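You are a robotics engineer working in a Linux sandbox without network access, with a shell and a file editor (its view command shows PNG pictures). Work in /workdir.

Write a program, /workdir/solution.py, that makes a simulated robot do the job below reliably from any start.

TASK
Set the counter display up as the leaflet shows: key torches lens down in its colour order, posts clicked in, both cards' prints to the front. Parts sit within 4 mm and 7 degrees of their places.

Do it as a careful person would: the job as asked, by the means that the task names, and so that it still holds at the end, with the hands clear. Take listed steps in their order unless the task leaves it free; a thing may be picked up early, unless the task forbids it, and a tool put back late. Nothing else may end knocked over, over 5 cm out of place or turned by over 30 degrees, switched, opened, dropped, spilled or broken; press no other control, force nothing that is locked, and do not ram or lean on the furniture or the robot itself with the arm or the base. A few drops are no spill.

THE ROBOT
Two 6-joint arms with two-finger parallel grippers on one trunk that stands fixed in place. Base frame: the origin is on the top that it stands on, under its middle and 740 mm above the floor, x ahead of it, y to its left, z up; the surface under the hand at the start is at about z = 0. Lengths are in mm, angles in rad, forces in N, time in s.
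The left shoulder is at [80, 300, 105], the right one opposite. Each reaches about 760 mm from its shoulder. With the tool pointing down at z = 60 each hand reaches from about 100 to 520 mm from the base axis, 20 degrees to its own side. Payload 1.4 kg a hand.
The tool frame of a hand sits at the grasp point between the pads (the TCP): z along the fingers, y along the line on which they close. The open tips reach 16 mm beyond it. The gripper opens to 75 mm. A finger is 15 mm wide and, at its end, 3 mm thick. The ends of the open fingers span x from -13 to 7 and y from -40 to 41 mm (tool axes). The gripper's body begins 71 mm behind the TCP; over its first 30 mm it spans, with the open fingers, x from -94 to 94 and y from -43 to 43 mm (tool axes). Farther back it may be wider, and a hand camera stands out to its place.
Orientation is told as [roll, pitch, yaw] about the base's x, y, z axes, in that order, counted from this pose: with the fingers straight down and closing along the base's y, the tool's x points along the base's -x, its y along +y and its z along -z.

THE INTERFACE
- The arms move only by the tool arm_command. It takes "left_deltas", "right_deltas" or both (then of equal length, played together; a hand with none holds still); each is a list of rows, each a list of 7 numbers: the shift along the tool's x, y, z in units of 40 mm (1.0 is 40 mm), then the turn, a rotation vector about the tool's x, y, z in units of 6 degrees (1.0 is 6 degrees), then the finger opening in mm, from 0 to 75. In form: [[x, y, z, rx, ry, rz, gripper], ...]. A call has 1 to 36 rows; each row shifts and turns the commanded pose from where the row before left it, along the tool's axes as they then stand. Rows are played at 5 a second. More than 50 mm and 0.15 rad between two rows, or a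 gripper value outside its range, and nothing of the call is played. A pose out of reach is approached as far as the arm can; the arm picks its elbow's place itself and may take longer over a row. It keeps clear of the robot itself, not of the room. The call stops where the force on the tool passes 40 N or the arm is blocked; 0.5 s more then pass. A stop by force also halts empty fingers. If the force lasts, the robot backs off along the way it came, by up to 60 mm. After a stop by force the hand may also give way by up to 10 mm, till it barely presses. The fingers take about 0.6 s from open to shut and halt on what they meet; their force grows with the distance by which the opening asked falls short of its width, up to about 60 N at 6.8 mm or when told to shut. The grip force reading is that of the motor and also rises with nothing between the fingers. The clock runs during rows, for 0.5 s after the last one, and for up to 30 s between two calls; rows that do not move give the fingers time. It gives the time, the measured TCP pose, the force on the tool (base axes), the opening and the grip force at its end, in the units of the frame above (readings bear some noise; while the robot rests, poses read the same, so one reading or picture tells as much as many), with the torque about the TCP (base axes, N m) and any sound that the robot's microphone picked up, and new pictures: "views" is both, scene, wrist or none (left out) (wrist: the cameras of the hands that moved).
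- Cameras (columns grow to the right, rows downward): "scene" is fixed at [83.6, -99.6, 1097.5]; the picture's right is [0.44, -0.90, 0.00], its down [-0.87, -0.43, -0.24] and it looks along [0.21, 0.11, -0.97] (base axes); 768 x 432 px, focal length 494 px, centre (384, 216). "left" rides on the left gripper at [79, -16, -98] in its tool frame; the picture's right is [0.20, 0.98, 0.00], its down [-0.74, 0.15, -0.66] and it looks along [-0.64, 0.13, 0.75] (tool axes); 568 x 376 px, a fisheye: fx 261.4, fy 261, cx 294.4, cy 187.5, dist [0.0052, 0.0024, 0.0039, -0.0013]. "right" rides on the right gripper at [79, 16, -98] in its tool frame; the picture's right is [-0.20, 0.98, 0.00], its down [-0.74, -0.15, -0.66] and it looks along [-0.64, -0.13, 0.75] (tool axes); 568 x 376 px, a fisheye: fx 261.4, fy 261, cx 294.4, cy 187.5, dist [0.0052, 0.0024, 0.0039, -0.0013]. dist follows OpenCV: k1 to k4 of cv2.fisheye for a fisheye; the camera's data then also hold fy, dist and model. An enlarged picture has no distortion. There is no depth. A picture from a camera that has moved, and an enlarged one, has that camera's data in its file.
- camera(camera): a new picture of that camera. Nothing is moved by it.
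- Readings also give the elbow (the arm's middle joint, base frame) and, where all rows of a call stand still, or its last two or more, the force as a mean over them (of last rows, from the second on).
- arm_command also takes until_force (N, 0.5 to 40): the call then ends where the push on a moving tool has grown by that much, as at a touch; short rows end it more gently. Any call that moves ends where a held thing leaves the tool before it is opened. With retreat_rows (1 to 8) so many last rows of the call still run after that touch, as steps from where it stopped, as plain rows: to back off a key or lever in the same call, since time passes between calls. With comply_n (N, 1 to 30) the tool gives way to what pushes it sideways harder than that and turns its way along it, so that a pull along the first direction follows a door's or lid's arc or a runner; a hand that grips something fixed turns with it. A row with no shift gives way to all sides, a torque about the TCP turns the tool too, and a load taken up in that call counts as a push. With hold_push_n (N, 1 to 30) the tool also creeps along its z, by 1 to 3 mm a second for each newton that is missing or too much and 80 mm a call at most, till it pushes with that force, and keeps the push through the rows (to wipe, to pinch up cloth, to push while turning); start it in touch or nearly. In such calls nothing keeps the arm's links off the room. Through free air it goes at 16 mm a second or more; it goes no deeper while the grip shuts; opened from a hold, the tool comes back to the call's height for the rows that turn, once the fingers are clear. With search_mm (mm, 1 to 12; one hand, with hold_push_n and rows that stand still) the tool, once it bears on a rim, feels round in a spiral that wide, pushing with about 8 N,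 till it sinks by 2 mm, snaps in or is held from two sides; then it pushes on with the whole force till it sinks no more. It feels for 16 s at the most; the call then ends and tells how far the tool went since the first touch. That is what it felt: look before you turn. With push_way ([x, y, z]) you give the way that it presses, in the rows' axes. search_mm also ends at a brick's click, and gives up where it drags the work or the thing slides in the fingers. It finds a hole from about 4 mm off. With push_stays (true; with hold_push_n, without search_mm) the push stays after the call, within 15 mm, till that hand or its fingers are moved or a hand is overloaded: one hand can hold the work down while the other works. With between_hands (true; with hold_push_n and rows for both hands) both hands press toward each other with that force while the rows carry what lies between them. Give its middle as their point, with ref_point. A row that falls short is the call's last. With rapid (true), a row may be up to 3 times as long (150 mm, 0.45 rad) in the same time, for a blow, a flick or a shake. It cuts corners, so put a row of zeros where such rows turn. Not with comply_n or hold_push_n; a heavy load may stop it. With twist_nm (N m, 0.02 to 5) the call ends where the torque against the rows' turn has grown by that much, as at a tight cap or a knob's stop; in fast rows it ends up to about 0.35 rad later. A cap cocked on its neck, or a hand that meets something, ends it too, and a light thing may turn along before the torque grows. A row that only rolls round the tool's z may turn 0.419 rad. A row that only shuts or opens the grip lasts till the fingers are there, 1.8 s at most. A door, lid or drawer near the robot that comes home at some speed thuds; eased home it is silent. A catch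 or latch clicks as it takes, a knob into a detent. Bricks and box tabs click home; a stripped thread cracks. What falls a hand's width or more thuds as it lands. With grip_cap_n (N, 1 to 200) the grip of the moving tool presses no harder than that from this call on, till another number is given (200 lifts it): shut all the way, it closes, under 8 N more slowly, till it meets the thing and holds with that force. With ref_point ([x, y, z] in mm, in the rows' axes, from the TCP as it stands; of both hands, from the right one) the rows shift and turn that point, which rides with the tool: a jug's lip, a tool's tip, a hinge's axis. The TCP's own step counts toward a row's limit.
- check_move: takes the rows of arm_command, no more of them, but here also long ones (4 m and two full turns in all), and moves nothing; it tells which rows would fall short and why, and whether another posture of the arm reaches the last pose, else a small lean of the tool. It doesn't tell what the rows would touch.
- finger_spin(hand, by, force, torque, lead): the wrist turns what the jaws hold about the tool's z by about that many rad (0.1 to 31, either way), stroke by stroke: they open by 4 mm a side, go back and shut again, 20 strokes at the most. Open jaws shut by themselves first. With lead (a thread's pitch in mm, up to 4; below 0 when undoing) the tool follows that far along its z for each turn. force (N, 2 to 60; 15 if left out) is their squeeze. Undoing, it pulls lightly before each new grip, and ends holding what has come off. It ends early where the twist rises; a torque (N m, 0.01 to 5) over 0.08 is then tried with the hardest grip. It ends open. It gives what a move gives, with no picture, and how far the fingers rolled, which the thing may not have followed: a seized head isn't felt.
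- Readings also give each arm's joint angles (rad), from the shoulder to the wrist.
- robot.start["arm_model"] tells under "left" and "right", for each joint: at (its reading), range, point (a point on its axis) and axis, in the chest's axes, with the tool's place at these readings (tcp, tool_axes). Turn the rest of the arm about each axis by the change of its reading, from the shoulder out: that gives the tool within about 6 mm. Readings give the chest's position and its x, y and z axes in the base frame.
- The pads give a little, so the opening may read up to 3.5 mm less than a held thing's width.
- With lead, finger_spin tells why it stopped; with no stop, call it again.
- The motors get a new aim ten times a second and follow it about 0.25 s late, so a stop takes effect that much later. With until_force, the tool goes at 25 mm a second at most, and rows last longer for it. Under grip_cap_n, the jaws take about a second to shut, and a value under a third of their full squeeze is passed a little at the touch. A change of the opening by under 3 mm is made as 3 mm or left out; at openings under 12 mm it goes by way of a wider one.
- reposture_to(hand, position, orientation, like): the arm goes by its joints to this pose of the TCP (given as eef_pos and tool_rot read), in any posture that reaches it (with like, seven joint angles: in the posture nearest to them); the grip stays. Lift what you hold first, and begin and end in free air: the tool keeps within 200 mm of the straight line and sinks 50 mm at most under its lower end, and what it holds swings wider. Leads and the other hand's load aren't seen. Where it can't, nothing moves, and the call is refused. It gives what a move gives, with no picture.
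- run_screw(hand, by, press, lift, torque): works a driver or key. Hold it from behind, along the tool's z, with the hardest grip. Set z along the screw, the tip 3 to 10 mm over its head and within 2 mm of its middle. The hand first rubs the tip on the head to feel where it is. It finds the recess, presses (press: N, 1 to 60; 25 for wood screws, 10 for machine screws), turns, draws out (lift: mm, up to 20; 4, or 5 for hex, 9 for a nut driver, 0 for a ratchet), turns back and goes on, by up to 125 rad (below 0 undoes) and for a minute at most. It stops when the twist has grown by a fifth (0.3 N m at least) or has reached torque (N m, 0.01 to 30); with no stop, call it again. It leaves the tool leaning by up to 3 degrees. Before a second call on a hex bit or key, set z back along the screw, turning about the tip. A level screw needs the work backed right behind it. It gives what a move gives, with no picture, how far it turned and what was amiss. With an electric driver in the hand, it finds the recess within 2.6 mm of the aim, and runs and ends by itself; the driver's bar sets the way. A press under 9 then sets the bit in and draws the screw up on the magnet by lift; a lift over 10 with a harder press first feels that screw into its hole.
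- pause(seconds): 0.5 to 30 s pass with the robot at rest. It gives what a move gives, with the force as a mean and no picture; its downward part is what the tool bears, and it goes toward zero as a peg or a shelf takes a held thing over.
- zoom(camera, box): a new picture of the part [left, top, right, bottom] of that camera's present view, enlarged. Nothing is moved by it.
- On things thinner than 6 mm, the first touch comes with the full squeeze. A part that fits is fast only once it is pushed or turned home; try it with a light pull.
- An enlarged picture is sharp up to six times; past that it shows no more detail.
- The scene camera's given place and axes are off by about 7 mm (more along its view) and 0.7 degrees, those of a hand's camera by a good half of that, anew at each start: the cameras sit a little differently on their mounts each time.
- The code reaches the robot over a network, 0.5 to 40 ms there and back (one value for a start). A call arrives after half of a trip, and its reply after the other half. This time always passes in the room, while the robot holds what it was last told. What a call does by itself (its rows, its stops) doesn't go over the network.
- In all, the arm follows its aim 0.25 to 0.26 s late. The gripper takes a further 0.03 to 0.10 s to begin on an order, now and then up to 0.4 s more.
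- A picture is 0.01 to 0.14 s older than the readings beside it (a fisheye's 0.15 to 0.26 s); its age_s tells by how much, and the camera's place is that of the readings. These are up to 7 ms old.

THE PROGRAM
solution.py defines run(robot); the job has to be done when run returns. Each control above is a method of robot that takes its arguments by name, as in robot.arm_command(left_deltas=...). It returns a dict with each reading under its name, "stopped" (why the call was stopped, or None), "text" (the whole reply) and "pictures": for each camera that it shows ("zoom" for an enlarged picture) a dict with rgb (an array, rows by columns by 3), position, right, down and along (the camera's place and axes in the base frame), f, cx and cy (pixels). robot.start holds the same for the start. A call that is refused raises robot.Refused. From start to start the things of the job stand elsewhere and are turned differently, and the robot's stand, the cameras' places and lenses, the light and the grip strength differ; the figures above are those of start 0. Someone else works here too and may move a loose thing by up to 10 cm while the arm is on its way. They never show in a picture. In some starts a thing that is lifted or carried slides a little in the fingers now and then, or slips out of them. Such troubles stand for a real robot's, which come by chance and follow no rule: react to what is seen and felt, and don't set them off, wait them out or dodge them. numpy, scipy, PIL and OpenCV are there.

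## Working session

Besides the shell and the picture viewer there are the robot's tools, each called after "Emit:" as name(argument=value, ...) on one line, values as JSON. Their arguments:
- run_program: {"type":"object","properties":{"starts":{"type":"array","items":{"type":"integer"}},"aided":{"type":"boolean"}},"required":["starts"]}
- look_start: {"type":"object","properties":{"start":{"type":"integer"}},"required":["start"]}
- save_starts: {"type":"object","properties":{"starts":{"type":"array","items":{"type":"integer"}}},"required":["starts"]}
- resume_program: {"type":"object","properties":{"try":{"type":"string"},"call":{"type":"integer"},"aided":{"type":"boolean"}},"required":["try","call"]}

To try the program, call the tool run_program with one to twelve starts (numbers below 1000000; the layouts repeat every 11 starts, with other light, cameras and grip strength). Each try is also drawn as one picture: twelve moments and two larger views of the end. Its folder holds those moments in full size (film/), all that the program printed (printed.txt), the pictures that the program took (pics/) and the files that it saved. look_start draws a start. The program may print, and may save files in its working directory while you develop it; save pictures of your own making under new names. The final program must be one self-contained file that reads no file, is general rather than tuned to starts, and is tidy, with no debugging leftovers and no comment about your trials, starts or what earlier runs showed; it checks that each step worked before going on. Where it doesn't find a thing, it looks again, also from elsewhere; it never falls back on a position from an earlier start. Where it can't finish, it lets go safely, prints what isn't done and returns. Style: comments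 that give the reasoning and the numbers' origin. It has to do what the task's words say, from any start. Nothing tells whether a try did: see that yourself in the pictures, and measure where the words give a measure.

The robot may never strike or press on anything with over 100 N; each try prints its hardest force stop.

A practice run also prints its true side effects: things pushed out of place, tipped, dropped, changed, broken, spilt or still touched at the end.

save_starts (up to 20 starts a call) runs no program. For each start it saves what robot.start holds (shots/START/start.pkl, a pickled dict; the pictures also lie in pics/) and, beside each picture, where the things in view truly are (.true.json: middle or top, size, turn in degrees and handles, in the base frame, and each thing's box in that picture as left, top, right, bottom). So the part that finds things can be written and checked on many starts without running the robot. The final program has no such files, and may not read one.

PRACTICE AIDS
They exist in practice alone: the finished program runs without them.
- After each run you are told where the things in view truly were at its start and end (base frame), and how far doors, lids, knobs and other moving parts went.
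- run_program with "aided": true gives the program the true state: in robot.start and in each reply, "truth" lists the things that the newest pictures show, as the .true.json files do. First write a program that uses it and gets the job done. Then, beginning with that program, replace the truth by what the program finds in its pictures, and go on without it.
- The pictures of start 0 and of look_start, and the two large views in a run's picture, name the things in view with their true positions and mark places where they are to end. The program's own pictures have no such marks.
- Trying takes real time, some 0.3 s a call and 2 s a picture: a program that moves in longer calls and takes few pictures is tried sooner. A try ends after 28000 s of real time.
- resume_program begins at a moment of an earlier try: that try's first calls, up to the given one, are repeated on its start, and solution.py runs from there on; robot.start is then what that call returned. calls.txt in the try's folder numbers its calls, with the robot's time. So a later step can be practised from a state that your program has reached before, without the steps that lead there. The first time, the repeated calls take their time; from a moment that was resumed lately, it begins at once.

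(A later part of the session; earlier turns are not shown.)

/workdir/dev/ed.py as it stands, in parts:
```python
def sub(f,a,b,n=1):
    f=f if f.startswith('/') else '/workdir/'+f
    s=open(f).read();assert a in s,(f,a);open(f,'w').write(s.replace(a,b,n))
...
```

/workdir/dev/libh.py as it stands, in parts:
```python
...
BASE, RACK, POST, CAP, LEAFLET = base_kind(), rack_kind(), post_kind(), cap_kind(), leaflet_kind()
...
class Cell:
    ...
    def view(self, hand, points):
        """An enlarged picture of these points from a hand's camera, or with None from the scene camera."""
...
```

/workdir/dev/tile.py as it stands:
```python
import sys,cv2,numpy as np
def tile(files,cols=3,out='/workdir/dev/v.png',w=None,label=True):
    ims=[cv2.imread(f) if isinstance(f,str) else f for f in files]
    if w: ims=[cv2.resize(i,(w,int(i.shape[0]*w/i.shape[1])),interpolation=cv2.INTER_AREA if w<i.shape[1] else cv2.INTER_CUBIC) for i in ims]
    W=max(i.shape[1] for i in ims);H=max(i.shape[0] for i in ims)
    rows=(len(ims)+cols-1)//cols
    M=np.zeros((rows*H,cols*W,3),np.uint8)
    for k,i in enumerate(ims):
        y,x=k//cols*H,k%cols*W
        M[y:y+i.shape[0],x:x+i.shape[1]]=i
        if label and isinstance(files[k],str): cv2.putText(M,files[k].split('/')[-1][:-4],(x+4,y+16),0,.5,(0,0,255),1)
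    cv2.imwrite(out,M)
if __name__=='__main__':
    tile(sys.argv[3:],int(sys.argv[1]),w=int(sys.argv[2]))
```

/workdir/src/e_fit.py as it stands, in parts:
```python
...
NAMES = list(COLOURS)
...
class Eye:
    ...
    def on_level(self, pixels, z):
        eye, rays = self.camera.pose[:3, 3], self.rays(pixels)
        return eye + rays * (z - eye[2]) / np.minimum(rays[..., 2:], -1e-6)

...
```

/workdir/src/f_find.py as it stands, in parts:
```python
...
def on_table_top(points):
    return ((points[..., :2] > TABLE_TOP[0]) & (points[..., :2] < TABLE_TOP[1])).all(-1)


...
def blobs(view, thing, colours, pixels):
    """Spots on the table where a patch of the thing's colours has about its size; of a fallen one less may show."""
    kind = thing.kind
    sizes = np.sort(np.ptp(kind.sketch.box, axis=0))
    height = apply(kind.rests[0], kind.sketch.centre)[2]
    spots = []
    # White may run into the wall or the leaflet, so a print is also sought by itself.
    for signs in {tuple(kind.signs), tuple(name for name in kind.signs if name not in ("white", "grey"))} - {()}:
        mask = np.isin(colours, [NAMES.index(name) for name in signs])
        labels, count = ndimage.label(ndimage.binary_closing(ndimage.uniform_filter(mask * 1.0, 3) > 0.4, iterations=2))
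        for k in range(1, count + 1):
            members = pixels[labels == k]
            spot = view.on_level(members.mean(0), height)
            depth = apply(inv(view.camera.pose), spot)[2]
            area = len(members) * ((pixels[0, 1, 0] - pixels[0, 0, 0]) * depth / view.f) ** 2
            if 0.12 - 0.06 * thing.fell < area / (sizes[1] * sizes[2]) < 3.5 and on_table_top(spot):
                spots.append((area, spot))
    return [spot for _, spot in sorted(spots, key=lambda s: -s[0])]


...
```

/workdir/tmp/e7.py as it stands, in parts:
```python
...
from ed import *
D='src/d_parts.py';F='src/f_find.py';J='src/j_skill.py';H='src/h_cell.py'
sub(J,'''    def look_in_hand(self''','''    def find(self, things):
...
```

```bash
cd /workdir && cat tmp/t12.py; cat dev/mks.sh; cat dev/mk.py; cat tmp/late.py
```

```text
import sys;sys.path.insert(0,'dev')
from snap import *
Dev.quiet=True
run='043_start164';ims=[]
for n in (3,11,18):
    c,v=load('runs/%s/snap/%03d.pkl'%(run,n));t=[t for t in c.things if t.name=='rack'][0]
    v.tint=tint_of(v) if tint_of(v) is not None else v.tint
    px=pixel_grid((0,0),v.size-1,2);col=new_colours(v,px,(),False)
    pal=np.uint8(np.clip(np.vstack([np.exp(LOG_COLOURS),[255,0,255]]),0,255))
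    sp=blobs(v,t,col,px)
    print(n,Dev.cam,v.tint,[(s.round(),round(resting_poses(v,c.group(t),s)[0][0],2)) for s in sp], 'true spot: %.2f'%resting_poses(v,c.group(t),np.array([585,-516,13.]))[0][0])
    ims+= [Dev.picture['rgb'][:,:,::-1].copy(),cv2.resize(pal[col],tuple(v.size),interpolation=0)[:,:,::-1].copy()]
from tile import tile
tile(ims,2,w=640)
#!/bin/sh
# survey-only build
cd /workdir; python3 dev/mk.py; cat dev/x_survey.py >> solution.py; echo "LIMIT=1200" >> solution.py; python3 -c "import runpy;runpy.run_path('solution.py')"
"""python3 dev/mk.py STAGES [RESUME]: writes solution.py = sources + hooks + dev/x_all.py"""
import sys;sys.path.insert(0,'/workdir/dev')
from build import source
s=source();open('/workdir/dev/lib.py','w').write(s)
h=open('/workdir/dev/hooks.py').read()
open('/workdir/dev/libh.py','w').write(s+'\n\n'+h)
a=sys.argv[1:]
head='STAGES=list(%s)\nRESUME=%r\n'%(a[0] if a else 'range(16)','/workdir/runs/%s/state/%s.pkl'%(a[1],a[2]) if len(a)>1 else None)
open('/workdir/solution.py','w').write(s+'\n\n'+h+'\n\n'+head+open('/workdir/dev/x_all.py').read())
import glob,re,sys,collections
rows=collections.defaultdict(list)
for run in sys.argv[1:]:
  for d in glob.glob('runs/%s_start*'%run):
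    k=int(d.split('start')[-1])
    try: L=open(d+'/log.txt').read().split('\n')
    except FileNotFoundError: continue
    last=[];end=None
    for l in L:
        m=re.match(r'\[(\d+) .*rec (\w+) (.*?) \[.*\] True',l)
        if m: last.append((int(m[1]),m[2][0],m[3]))
        if '> read_leaflet' in l or 'survey TROUBLE' in l: end=int(l[1:].split()[0]);break
    if end: rows[k%11].append((last[-1][0],last[-1][1],last[-1][2].split()[0],k,end))
for lay in sorted(rows): print(lay,' '.join('%d%s:%s(%d)'%r[:4] for r in sorted(rows[lay])))
```

```bash
cd /workdir && cat dev/ed.py && cat src/h_cell.py
```

```text
def sub(f,a,b,n=1):
    f=f if f.startswith('/') else '/workdir/'+f
    s=open(f).read();assert a in s,(f,a);open(f,'w').write(s.replace(a,b,n))
def span(f,a,b,new):
    """replace from the start of a up to the start of b (None: the end)"""
    f=f if f.startswith('/') else '/workdir/'+f
    s=open(f).read();i=s.index(a);j=len(s) if b is None else s.index(b,i);open(f,'w').write(s[:i]+new+s[j:])
# ----------------------------------------------------------------------------
# The work place: what stands where, and looking at it
# ----------------------------------------------------------------------------
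# Each picture of a hand's camera seems to be taken from a slightly different place, since no shape is exact.
# With that in the belief, a picture tells mainly how the things in it lie to each other.
PICTURE_ERROR = spread(0.5, 0.7, 0.1, 0.1)


class Cell:
    def __init__(self, robot):
        self.robot, self.belief, self.random = robot, Belief(), np.random.default_rng(0)
        self.hands = {side: Hand(self, side, robot.start) for side in ("left", "right")}
        self.left, self.right = self.hands.values()
        self.lenses = robot.start["pictures"]
        self.scene_camera = Frame(self.belief, camera_in(self.lenses["scene"]), spread(7, 12, 0.7, 0.7))
        for side, hand in self.hands.items():
            hand.camera = Frame(self.belief, inv(hand.aim) @ camera_in(self.lenses[side]), spread(4, 4, 0.5, 0.5), hand)
        for hand in self.hands.values():
            hand.lens = Frame(self.belief, np.eye(4), PICTURE_ERROR, hand.camera)
        self.things, self.lost, self.mirages, self.origins, self.tints = [], {}, [], {}, {}
        self.snapped = self.stirred = False
        # The room's side wall can be as near as 180 mm to the right arm, but the hand starts clear of it.
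        self.side_wall, self.far_left = min(-440, self.right.pose[1, 3] - 120), None

    def add(self, kind):
        self.things.append(Thing(self.belief, kind))
        return self.things[-1]

    def call(self, control, **arguments):
        try:
            reply = getattr(self.robot, control)(**arguments)
        except self.robot.Refused as refusal:
            raise Trouble(f"{control} was refused: {refusal}") from refusal
        for hand in self.hands.values():
            if control != "zoom":
                hand.take(reply)
        self.stirred = control == "arm_command"
        self.snapped |= any("heard" in line and ("snap" in line or "click" in line) for line in reply.get("text", "").splitlines())
        return reply

    def other(self, hand):
        return self.left if hand is self.right else self.right

    def free_hands(self):
        return [hand for hand in self.hands.values() if hand.held is None]

    def group(self, thing):
        """The thing, and all that stands on it."""
        return [thing] + [other for other in self.things if other is not thing and other.found and other.rides_on(thing)]

    def lose(self, thing):
        """Till the thing is found again, the hands keep over all places within 100 mm of where it was."""
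        points = np.vstack([apply(member.pose, member.shape.box) for member in self.group(thing)])
        reach, top = norm(points[:, :2] - thing.centre[:2], axis=1).max() + 100, np.ptp(points[:, 2])
        self.lost[thing] = (shift(*thing.centre[:2], top / 2), np.array([reach, reach, top / 2, reach]))
        for member in self.group(thing):
            member.doubt(self.belief.P, 1)
        thing.put(thing.pose, NUDGED, NUDGED)
        thing.found = False

    def fixed_blocks(self):
        """The pole between the arms with its foot and head, the arms' feet, and the walls (the back one 680 mm off or more)."""
        blocks = [block((-60, 38), (-40, 40), (0, 1000), 40), block((-66, 66), (-66, 66), (0, 50), 66),
                  block((-300, 60), (-110, 110), (430, 1000)), block((680, 900), (-1500, 1500), (0, 1500)),
                  block((-500, 900), (self.side_wall - 200, self.side_wall), (0, 1500))]
        for hand in self.hands.values():
            blocks += placed(hand.local, [block((-38, 38), (-102, 102), (0, 8)), block((-40, 40), (-40, 40), (0, 70), 40)])
        if self.far_left is None:
            # Till they are found, the rack's posts and the leaflet may stand anywhere in these two zones.
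            return blocks + [block((300, 700), (-900, 1200), (0, 165)), block((500, 700), (-900, 1200), (0, 290))]
        # Beyond the job's things lies other work: low parts, and a leaflet of its own behind them.
        return blocks + [block((100, 700), (self.far_left, 1500), (0, 60)), block((460, 700), (self.far_left, 1500), (0, 290))]

    def thing_blocks(self, without=()):
        return [b for thing in self.things if thing.known and not any(thing.rides_on(w) for w in without)
                for b in thing.blocks()] + [zone for thing, zone in self.lost.items() if not thing.found]

    def obstacles(self, hand, transit=False, more=()):
        """All that a hand may meet. On its way it keeps over the height of a lying part, which may have moved."""
        return Obstacles(self.fixed_blocks() + self.thing_blocks([hand]) + self.other(hand).blocks() + list(more), 35 if transit else 0)

    def bodies(self):
        return [thing for thing in self.things if thing.known] + self.left.bodies() + self.right.bodies() + [Fixture(POLE_SHAPE, np.eye(4))]

    def view(self, hand, points):
        """An enlarged picture of these points from a hand's camera, or with None from the scene camera."""
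        camera, name = (hand.camera, hand.side) if hand else (self.scene_camera, "scene")
        lens, c = self.lenses[name], apply(inv(camera.pose), points)
        size = np.array(lens["rgb"].shape[1::-1])
        off_axis = np.arctan2(norm(c[:, :2], axis=1), c[:, 2])
        # The fisheye's radius is its angle to within 1 %. Beyond 50 degrees a flat picture is stretched too much.
        radius = np.minimum(off_axis, 50 * DEG) if hand else np.tan(np.minimum(off_axis, 60 * DEG))
        uv = unit(c[:, :2]) * radius[:, None] * lens["f"] + [lens["cx"], lens["cy"]]
        low, high = uv.min(0).clip(0, size), uv.max(0).clip(0, size)
        half = np.maximum((high - low) / 2 + 6, 32)
        middle = (low + high) / 2
        corners = np.r_[(middle - half).clip(0, size - 40), (middle + half).clip(40, size)]
        # A picture is up to 0.26 s old, and the arm ends its move as much later than its last row.
        if self.stirred:
            time.sleep(0.4)
        picture = self.call("zoom", camera=name, box=[int(v) for v in corners])["pictures"]["zoom"]
        if hand:
            # The picture tells where the camera was read, and so where the arm had crept to by then.
            hand.read(camera_in(picture) @ inv(camera.home))
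            self.belief.fade(hand.lens.part, 0.0, np.diag(PICTURE_ERROR ** 2))
        return View(picture, hand.lens if hand else camera, self.bodies(), self.tints.get(name, 0.0))

    def close_view(self, hand, things, margin=12):
        points = np.vstack([apply(thing.pose, thing.shape.box) for thing in things])
        return self.view(hand, (points[:, None] + margin * np.vstack([np.eye(3), -np.eye(3)])).reshape(-1, 3))

    def wide_view(self, hand, points=None):
        """A view of much of the table, from which the camera's colour cast is learnt."""
        view = self.view(hand, apply(hand.camera.pose, box((-1, 1), (-1, 1), [0.8])) if points is None else points)
        tint = tint_of(view)
        if tint is not None:
            view.tint = self.tints[hand.side if hand else "scene"] = tint
        return view

    def calibrate(self, hand):
        """Finds how the camera truly sits on the hand, from the hand's own fingers."""
        reading = pose_in(self.call("pause", seconds=0.5), hand.side)
        picture = self.call("zoom", camera=hand.side, box=[150, 100, 430, 376])["pictures"]["zoom"]
        hand.camera.home = inv(reading) @ camera_in(picture)
        view = View(picture, hand.camera, hand.bodies())
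        fit = Fit(view, view.scene[:2], self.belief.P).seek()
        if fit.match > GOOD_MATCH:
            fit.accept()
        return fit.match > GOOD_MATCH

    def follow(self, view, things, least=0.0):
        """Corrects the belief about a thing, and others that stand on it, by a view. Tells whether they are there,
        for which their edges and half their colours may have to come to some least share."""
        first, fits = things[0], []
        # The arm that holds it, or else the one that looks, may be off too, unless this view has just shown it true.
        arms = [hand for hand in self.hands.values() if first.rides_on(hand) != view.camera.rides_on(hand)
                and (first.rides_on(hand) or not view.anchored)]
        # It is sought ever farther off; a farther place has to fit clearly better.
        for slack, enough in ((0, 0.86), (1, 0.8), (3, 0)):
            P = self.belief.P.copy()
            for frame in arms + things:
                frame.doubt(P, slack)
            fit = Fit(view, things, P).seek(4 if slack else 2)
            fits.append((fit.worth - 0.05 * len(fits), fit))
            if fit.worth > enough - 0.1 * first.shape.smooth:
                break
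        fit = max(fits, key=lambda fit: fit[0])[1]
        # A step that is taken to lie one cup along from where it is still meets two thirds of its edges.
        if first.kind in STEPS and fit.match < 0.86:
            along, pitch = np.arange(len(fit.x)) == first.part.start, CUPS[1] - CUPS[0]
            rivals = [Fit(view, things, fit.P + np.diag(along * pitch ** 2)) for _ in range(2)]
            for rival, by in zip(rivals, (pitch, -pitch)):
                rival.refine(fit.x + along * by, (4, 2.5, 1.5, 0.8))
            fit = max([fit] + rivals, key=lambda rival: rival.match + 0.08 * (rival is fit))
        # A smooth thing has only its outline, for part of which other edges may pass, so its colour has to show too.
        if fit.match < GOOD_MATCH or fit.surprise > 40 or (first.shape.smooth and fit.match < 0.85 and colour_match(fit) < 0.25):
            return False
        if least and fit.match + colour_match(fit) / 2 < least:
            return False
        fit.accept()
        view.anchored = True
        return True

    def viewpoints(self, hand, points, weights, distances, favour, avoid):
        """Free postures that show many of the points, the best first, each with its worth."""
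        n, random = 8000, self.random
        along = unit(random.normal(size=(n, 3)) - 0.8 * Z)
        eyes = points[random.choice(len(points), n, p=weights / weights.sum())] - along * random.uniform(*distances, (n, 1))
        cameras = from_axes(unit(np.cross(along, random.normal(size=(n, 3)))), along, eyes)
        # The fingers fill the picture's lower part, so the camera aims 10 degrees beyond the points.
        cameras = cameras @ turn(x=-10 * DEG)
        q = hand.posture(cameras @ inv(hand.camera.local))
        keep = leeway(q) > 0.08
        q, cameras, along = q[keep], cameras[keep], along[keep]
        seen = apply(inv(cameras), points)
        inside = (np.abs(seen[..., :2]).max(2) < 0.6 * seen[..., 2]) & (norm(seen, axis=2) < 1.5 * distances[1])
        liking = (1 - 0.08 * norm(q - hand.q, axis=1)) * (1 if favour is None else favour(along))
        best, obstacles = [], self.obstacles(hand, True, avoid)
        for some in np.array_split(np.argsort(-(inside @ weights) * liking), 8):
            if len(some) and len(best) < 25:
                best += list(some[hand.clearance(q[some], obstacles, hand.opening, load=hand.load()) > 25])
        scene = [thing for thing in self.things if thing.known and not thing.rides_on(hand)] + self.other(hand).bodies()
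        scene.append(Fixture(POLE_SHAPE, np.eye(4)))
        result = []
        for k in best[:25]:
            tool = cameras[k] @ inv(hand.camera.local)
            eye = Eye(Fixture(None, cameras[k]), 300, 0)
            own = [Fixture(body.shape, tool @ body.local) for body in hand.bodies()[:3]]
            shows = inside[k] & (eye.cast(eye.pixels(points), scene + own)[0] > seen[k, :, 2] - 30)
            result.append((shows @ weights * liking[k], q[k]))
        return sorted(result, key=lambda r: -r[0])

    def move_to_see(self, hands, points, weights, distances, favour=None, avoid=()):
        """Takes one of the hands to where its camera shows the points, and returns it; favour rates the ways of looking."""
        options = [(*option, hand) for hand in hands for option in self.viewpoints(hand, points, weights, distances, favour, avoid)[:3]]
        for worth, q, hand in sorted(options, key=lambda option: -option[0]):
            if worth > 0:
                try:
                    hand.travel(q)
                    return hand
                except NoWay:
                    continue
        raise NoWay("no free place to look from")

    def in_sight(self, hand, thing):
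        """The share of the thing that a hand's camera, or the scene camera, should have before it, unhidden."""
        eye, points = Eye(hand.camera if hand else self.scene_camera, 300, 0), apply(thing.pose, thing.kind.points)
        seen = apply(inv(eye.camera.pose), points)
        depth = eye.cast(eye.pixels(points), [body for body in self.bodies() if body not in self.group(thing)])[0]
        return np.mean((np.abs(seen[:, :2]).max(1) < 0.8 * seen[:, 2]) & (depth > seen[:, 2] - 15))

    def discover(self, hand, view, things, attempt):
        """Seeks in a wide view those of the things that are not known, and looks closer at the likeliest spots.
        In later attempts it asks for less. Returns the kinds and spots that remain in doubt."""
        pixels, doubtful = pixel_grid((0, 0), view.size - 1, 2), []
        missing = {thing.kind: thing for thing in things if not thing.known}
        colours = new_colours(view, pixels, (), any(thing.fell for thing in missing.values()))
        spots = [(*resting_poses(view, self.group(thing), spot)[0][:2], kind)
                 for kind, thing in missing.items() for spot in blobs(view, thing, colours, pixels)[:8]]
        # The leaflet and the rack come first, since their prints resemble the parts; else the best match gets a spot.
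        for score, pose, kind in sorted(spots, key=lambda spot: -spot[0] - (spot[2] in (LEAFLET, RACK))):
            thing = next((thing for thing in things if thing.kind is kind and not thing.known), None)
            spot = apply(pose, kind.sketch.centre)
            if thing is None or score < (0.05 if thing.fell else 0.25 if attempt < 4 else 0.12):
                continue
            # A fallen thing is first sought only near where it fell.
            if thing.fell and attempt < 9 and (norm(spot - self.lost[thing][0][:3, 3]) > 300
                                               or any(norm(spot - mirage) < 50 for mirage in self.mirages)):
                continue
            # What is known explains a spot, and so does the foot of the leaflet's stand.
            known = [other for other in self.things if other.known]
            if view.cast(view.pixels([spot]), known)[1][0] >= 0 and not thing.fell or any(
                    other.kind is LEAFLET and room(kind, pose[None], other.blocks())[0] < -20 for other in known):
                continue
            there = [Fixture(member.kind.sketch, pose @ inv(thing.pose) @ member.pose) for member in self.group(thing)]
            rivals = [other for other in things if not other.known and (other is thing or {kind, other.kind} == set(STEPS))]
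            # From high above one step passes for the other, or for one that is upside down, so a hand has to look.
            # So it has where the scene camera keeps seeing a thing's colours but not its shape.
            if hand is None and kind in STEPS and (thing.fell or len(rivals) > 1) or recognise(
                    self.close_view(hand, there, 25), [self.group(other) for other in rivals], spot,
                    thing.fell * (BEYOND_CHANCE - attempt / 100)) or hand is None and attempt > 11 and not thing.known:
                doubtful.append((kind, spot))
        return doubtful

    def take_bearings(self, hand, most):
        """Calibrates an arm on the largest few known things that its camera has in sight."""
        loose = [thing for thing in self.things if thing.known and thing.parent is None and thing.kind is not LEAFLET
                 and self.in_sight(hand, thing) > 0.5]
        for thing in sorted(loose, key=lambda thing: -norm(thing.shape.box[-1]) / norm(thing.centre - hand.camera.pose[:3, 3]))[:most]:
            group = self.group(thing)
            self.follow(self.close_view(hand, group, 30), group)

    def uncover(self, points, weights):
        """Turns the free arms so that they hide as little as they can of the points from the scene camera."""
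        eye = self.scene_camera.pose[:3, 3]
        for hand in self.free_hands():
            q = np.array([hand.q] + [(swing, lean, *hand.rest[2:]) for swing in np.arange(-1.2, 1.3, 0.3) for lean in (-0.65, -0.3, 0)])
            frames = hand.frames_at(q)
            centres = np.concatenate([hand.link_centres(frames), apply(frames[6], hand.OUTLIERS)], 1)
            hidden = (norm(np.cross(centres[:, :, None] - eye, unit(points - eye)), axis=3) < 80).any(1) @ weights
            hidden[1:] += 0.02 * weights.sum() + np.where(hand.clearance(q[1:], self.obstacles(hand, True), hand.opening) > 25, 0, np.inf)
            if hidden.argmin():
                hand.travel(q[hidden.argmin()])

    def oversight(self, hand, view, points):
        """The chance that a thing at each of these points on the table would have been missed in a view."""
        pixels = view.pixels(points)
        owner = view.cast(pixels, view.scene)[1]
        chance = np.array([0.9 if body not in self.things else 0.35 if body.kind is LEAFLET else 0.15 for body in view.scene] + [0.35])[owner]
        chance[(owner < 0) & (colours_at(view, pixels[None])[0] == NAMES.index("table"))] = 0.15
        if hand:
            chance = np.maximum(chance, np.clip(norm(points - view.camera.pose[:3, 3], axis=1) / 300 - 1.5, 0, 1))
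        return np.where(view.holds(pixels, 30), chance, 1)

    def search(self, things, hands_first=False):
        """Finds things by the scene camera and the free hands' cameras in turn, each time looking where none has yet."""
        points = box(np.arange(20, 640, 40), np.arange(TABLE_TOP[0, 1] + 70, self.far_left or 720, 40), [10])

        def around(spot, radius):
            return np.exp(-(norm(points - spot, axis=1) / radius) ** 2)

        reach = np.min([norm(points - hand.local[:3, 3], axis=1) for hand in self.hands.values()], 0)
        weights, hints, followed = np.where((reach > 80) & (reach < 620), 0.01, 0.001), [], []
        weights += sum(around(self.lost[thing][0][:3, 3], 110) for thing in things if thing in self.lost)
        for attempt in range(2 * hands_first, 27):
            missing = [thing for thing in things if not thing.known]
            if not missing:
                return
            if attempt == 11 and any(thing.kind in STEPS for thing in missing):
                # It may have been taken for the other step.
                for step in [thing for thing in self.things if thing.kind in STEPS and thing.known and thing.parent is None]:
                    self.lose(step)
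            known = [thing.centre for thing in self.things if thing.known]
            hints = [(kind, spot) for kind, spot in hints if any(thing.kind is kind for thing in missing)
                     and all(norm(spot - centre) > 40 for centre in known) and sum(norm(spot - other) < 60 for other in followed) < 2]
            # The job's things lie near each other.
            likely = weights * (0.2 + np.max([0 * weights] + [around(centre, 250) for centre in known], 0))
            try:
                if attempt % 3 == 0 or attempt == 1:
                    self.uncover(points, likely)
                    hand, zones = None, [box((0, 620), (y - 300, y + 300), (0, 100)) for y in (-400, 50, 500)]
                else:
                    if hints:
                        followed.append(hints.pop(0)[1])
                        likely = around(followed[-1], 80)
                    hand, zones = self.move_to_see(self.free_hands(), points, likely, (260, 480)), [None]
                    self.take_bearings(hand, 2)
            except NoWay:
                weights = np.sqrt(weights * weights.max())
                continue
            missed = 1
            for zone in zones:
                view = self.wide_view(hand, zone)
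                hints += self.discover(hand, view, missing, attempt)
                missed = np.minimum(missed, self.oversight(hand, view, points))
            # A thing is made out best where all of it shows, so a point's worst neighbour counts too.
            weights *= np.sqrt(missed * [missed[norm(points - point, axis=1) < 60].max() for point in points])
            if self.far_left is None:
                # The job's things stand clear of the side wall, the rack by 310 mm or more.
                self.side_wall = min([self.side_wall] + [thing.centre[1] - (310 if thing.kind is RACK else 180) for thing in things if thing.known])
        missing = [thing for thing in things if not thing.known]
        for thing in missing:
            # What was known once and can't be found as it lay may have been knocked over.
            thing.fell = thing in self.lost
        if missing:
            raise Trouble("not found: " + ", ".join(thing.name for thing in missing))
```

```bash
cd /workdir && grep -n "def on_level" -A8 src/e_fit.py && python3 - <<'E'
import sys;sys.path.insert(0,'dev')
from ed import *
sub('src/f_find.py','''    spots = []
    # White may run into the wall or the leaflet, so a print is also sought by itself.
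    for signs in {tuple(kind.signs), tuple(name for name in kind.signs if name not in ("white", "grey"))} - {()}:
        mask = np.isin(colours, [NAMES.index(name) for name in signs])
''','''    spots = []
    # White may run into the leaflet or the wall, so a print is also sought by itself, and a low thing only over the table.
    over_table = on_table_top(view.on_level(pixels, height)) | (kind is LEAFLET)
    for signs in {tuple(kind.signs), tuple(name for name in kind.signs if name not in ("white", "grey"))} - {()}:
        mask = np.isin(colours, [NAMES.index(name) for name in signs]) & over_table
        least = 0.04 if len(signs) < len(kind.signs) else 0.06 if thing.fell else 0.12
''')
sub('src/f_find.py','if 0.12 - 0.06 * thing.fell < area','if least < area')
E
python3 dev/mk.py && python3 tmp/t12.py
```

```text
39:    def on_level(self, pixels, z):
40-        eye, rays = self.camera.pose[:3, 3], self.rays(pixels)
41-        return eye + rays * (z - eye[2]) / np.minimum(rays[..., 2:], -1e-6)
42-
43-    def cast(self, pixels, things):
44-        """What the model shows at these pixels: depth, thing (-1 for the table), normal and colour."""
45-        C, rays = self.camera.pose, self.rays(pixels)
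46-        depth = np.minimum(-C[2, 3] / np.minimum(rays[:, 2], -1e-6), 1e4) + 3
47-        owner, colour, normal = np.full(len(rays), -1), np.zeros(len(rays), int), np.tile(Z, (len(rays), 1))
3 scene [0.1  0.11 0.12] [(array([584., -72.,  13.]), np.float64(0.52)), (array([ 585., -513.,   13.]), np.float64(0.39)), (array([ 353., -532.,   13.]), np.float64(-0.09)), (array([  72., -470.,   13.]), np.float64(-0.18)), (array([ 631., -505.,   13.]), np.float64(0.45))] true spot: 0.50
11 scene [0.04 0.04 0.06] [(array([ 359., -536.,   13.]), np.float64(-0.02)), (array([ 586., -463.,   13.]), np.float64(0.17)), (array([ 619., -197.,   13.]), np.float64(0.1)), (array([ 651., -480.,   13.]), np.float64(0.25))] true spot: 0.22
18 right [-0.05 -0.04 -0.01] [(array([ 610., -477.,   13.]), np.float64(0.26)), (array([ 369., -526.,   13.]), np.float64(0.07)), (array([ 114., -466.,   13.]), np.float64(0.01)), (array([ 652., -560.,   13.]), np.float64(0.37))] true spot: 0.40
```

```bash
cd /workdir && dev/mks.sh && cat dev/x_survey.py
```

```text
Dev.seen=[]
_wg=Wrapped.__getattr__
def _keep(s,name):
    f=_wg(s,name)
    def g(**k):
        r=f(**k)
        for t in r.get('truth') or []:
            Dev.seen=[o for o in Dev.seen if o['name']!=t['name'] or norm(np.subtract(o['centre'],t['centre']))>10]+[t]
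        return r
    return g
Wrapped.__getattr__=_keep
def _work(s):
    s.survey();n=Dev.n;s.read_leaflet();Dev.truth=Dev.seen;bad=[]
    for t in s.things:
        if t.parent is None:
            name='key torch' if 'torch' in t.name else TRUE.get(t.name,t.name);c=[norm(x['centre']-t.centre) for x in Dev.seen if x['name']==name]
            if c and min(c)>12: bad.append((t.name,round(min(c))))
    print('views',n,'bad',bad,''.join(c[0] for c in s.order))
Job.work=_work
Job.undone=lambda s,p:[]
```

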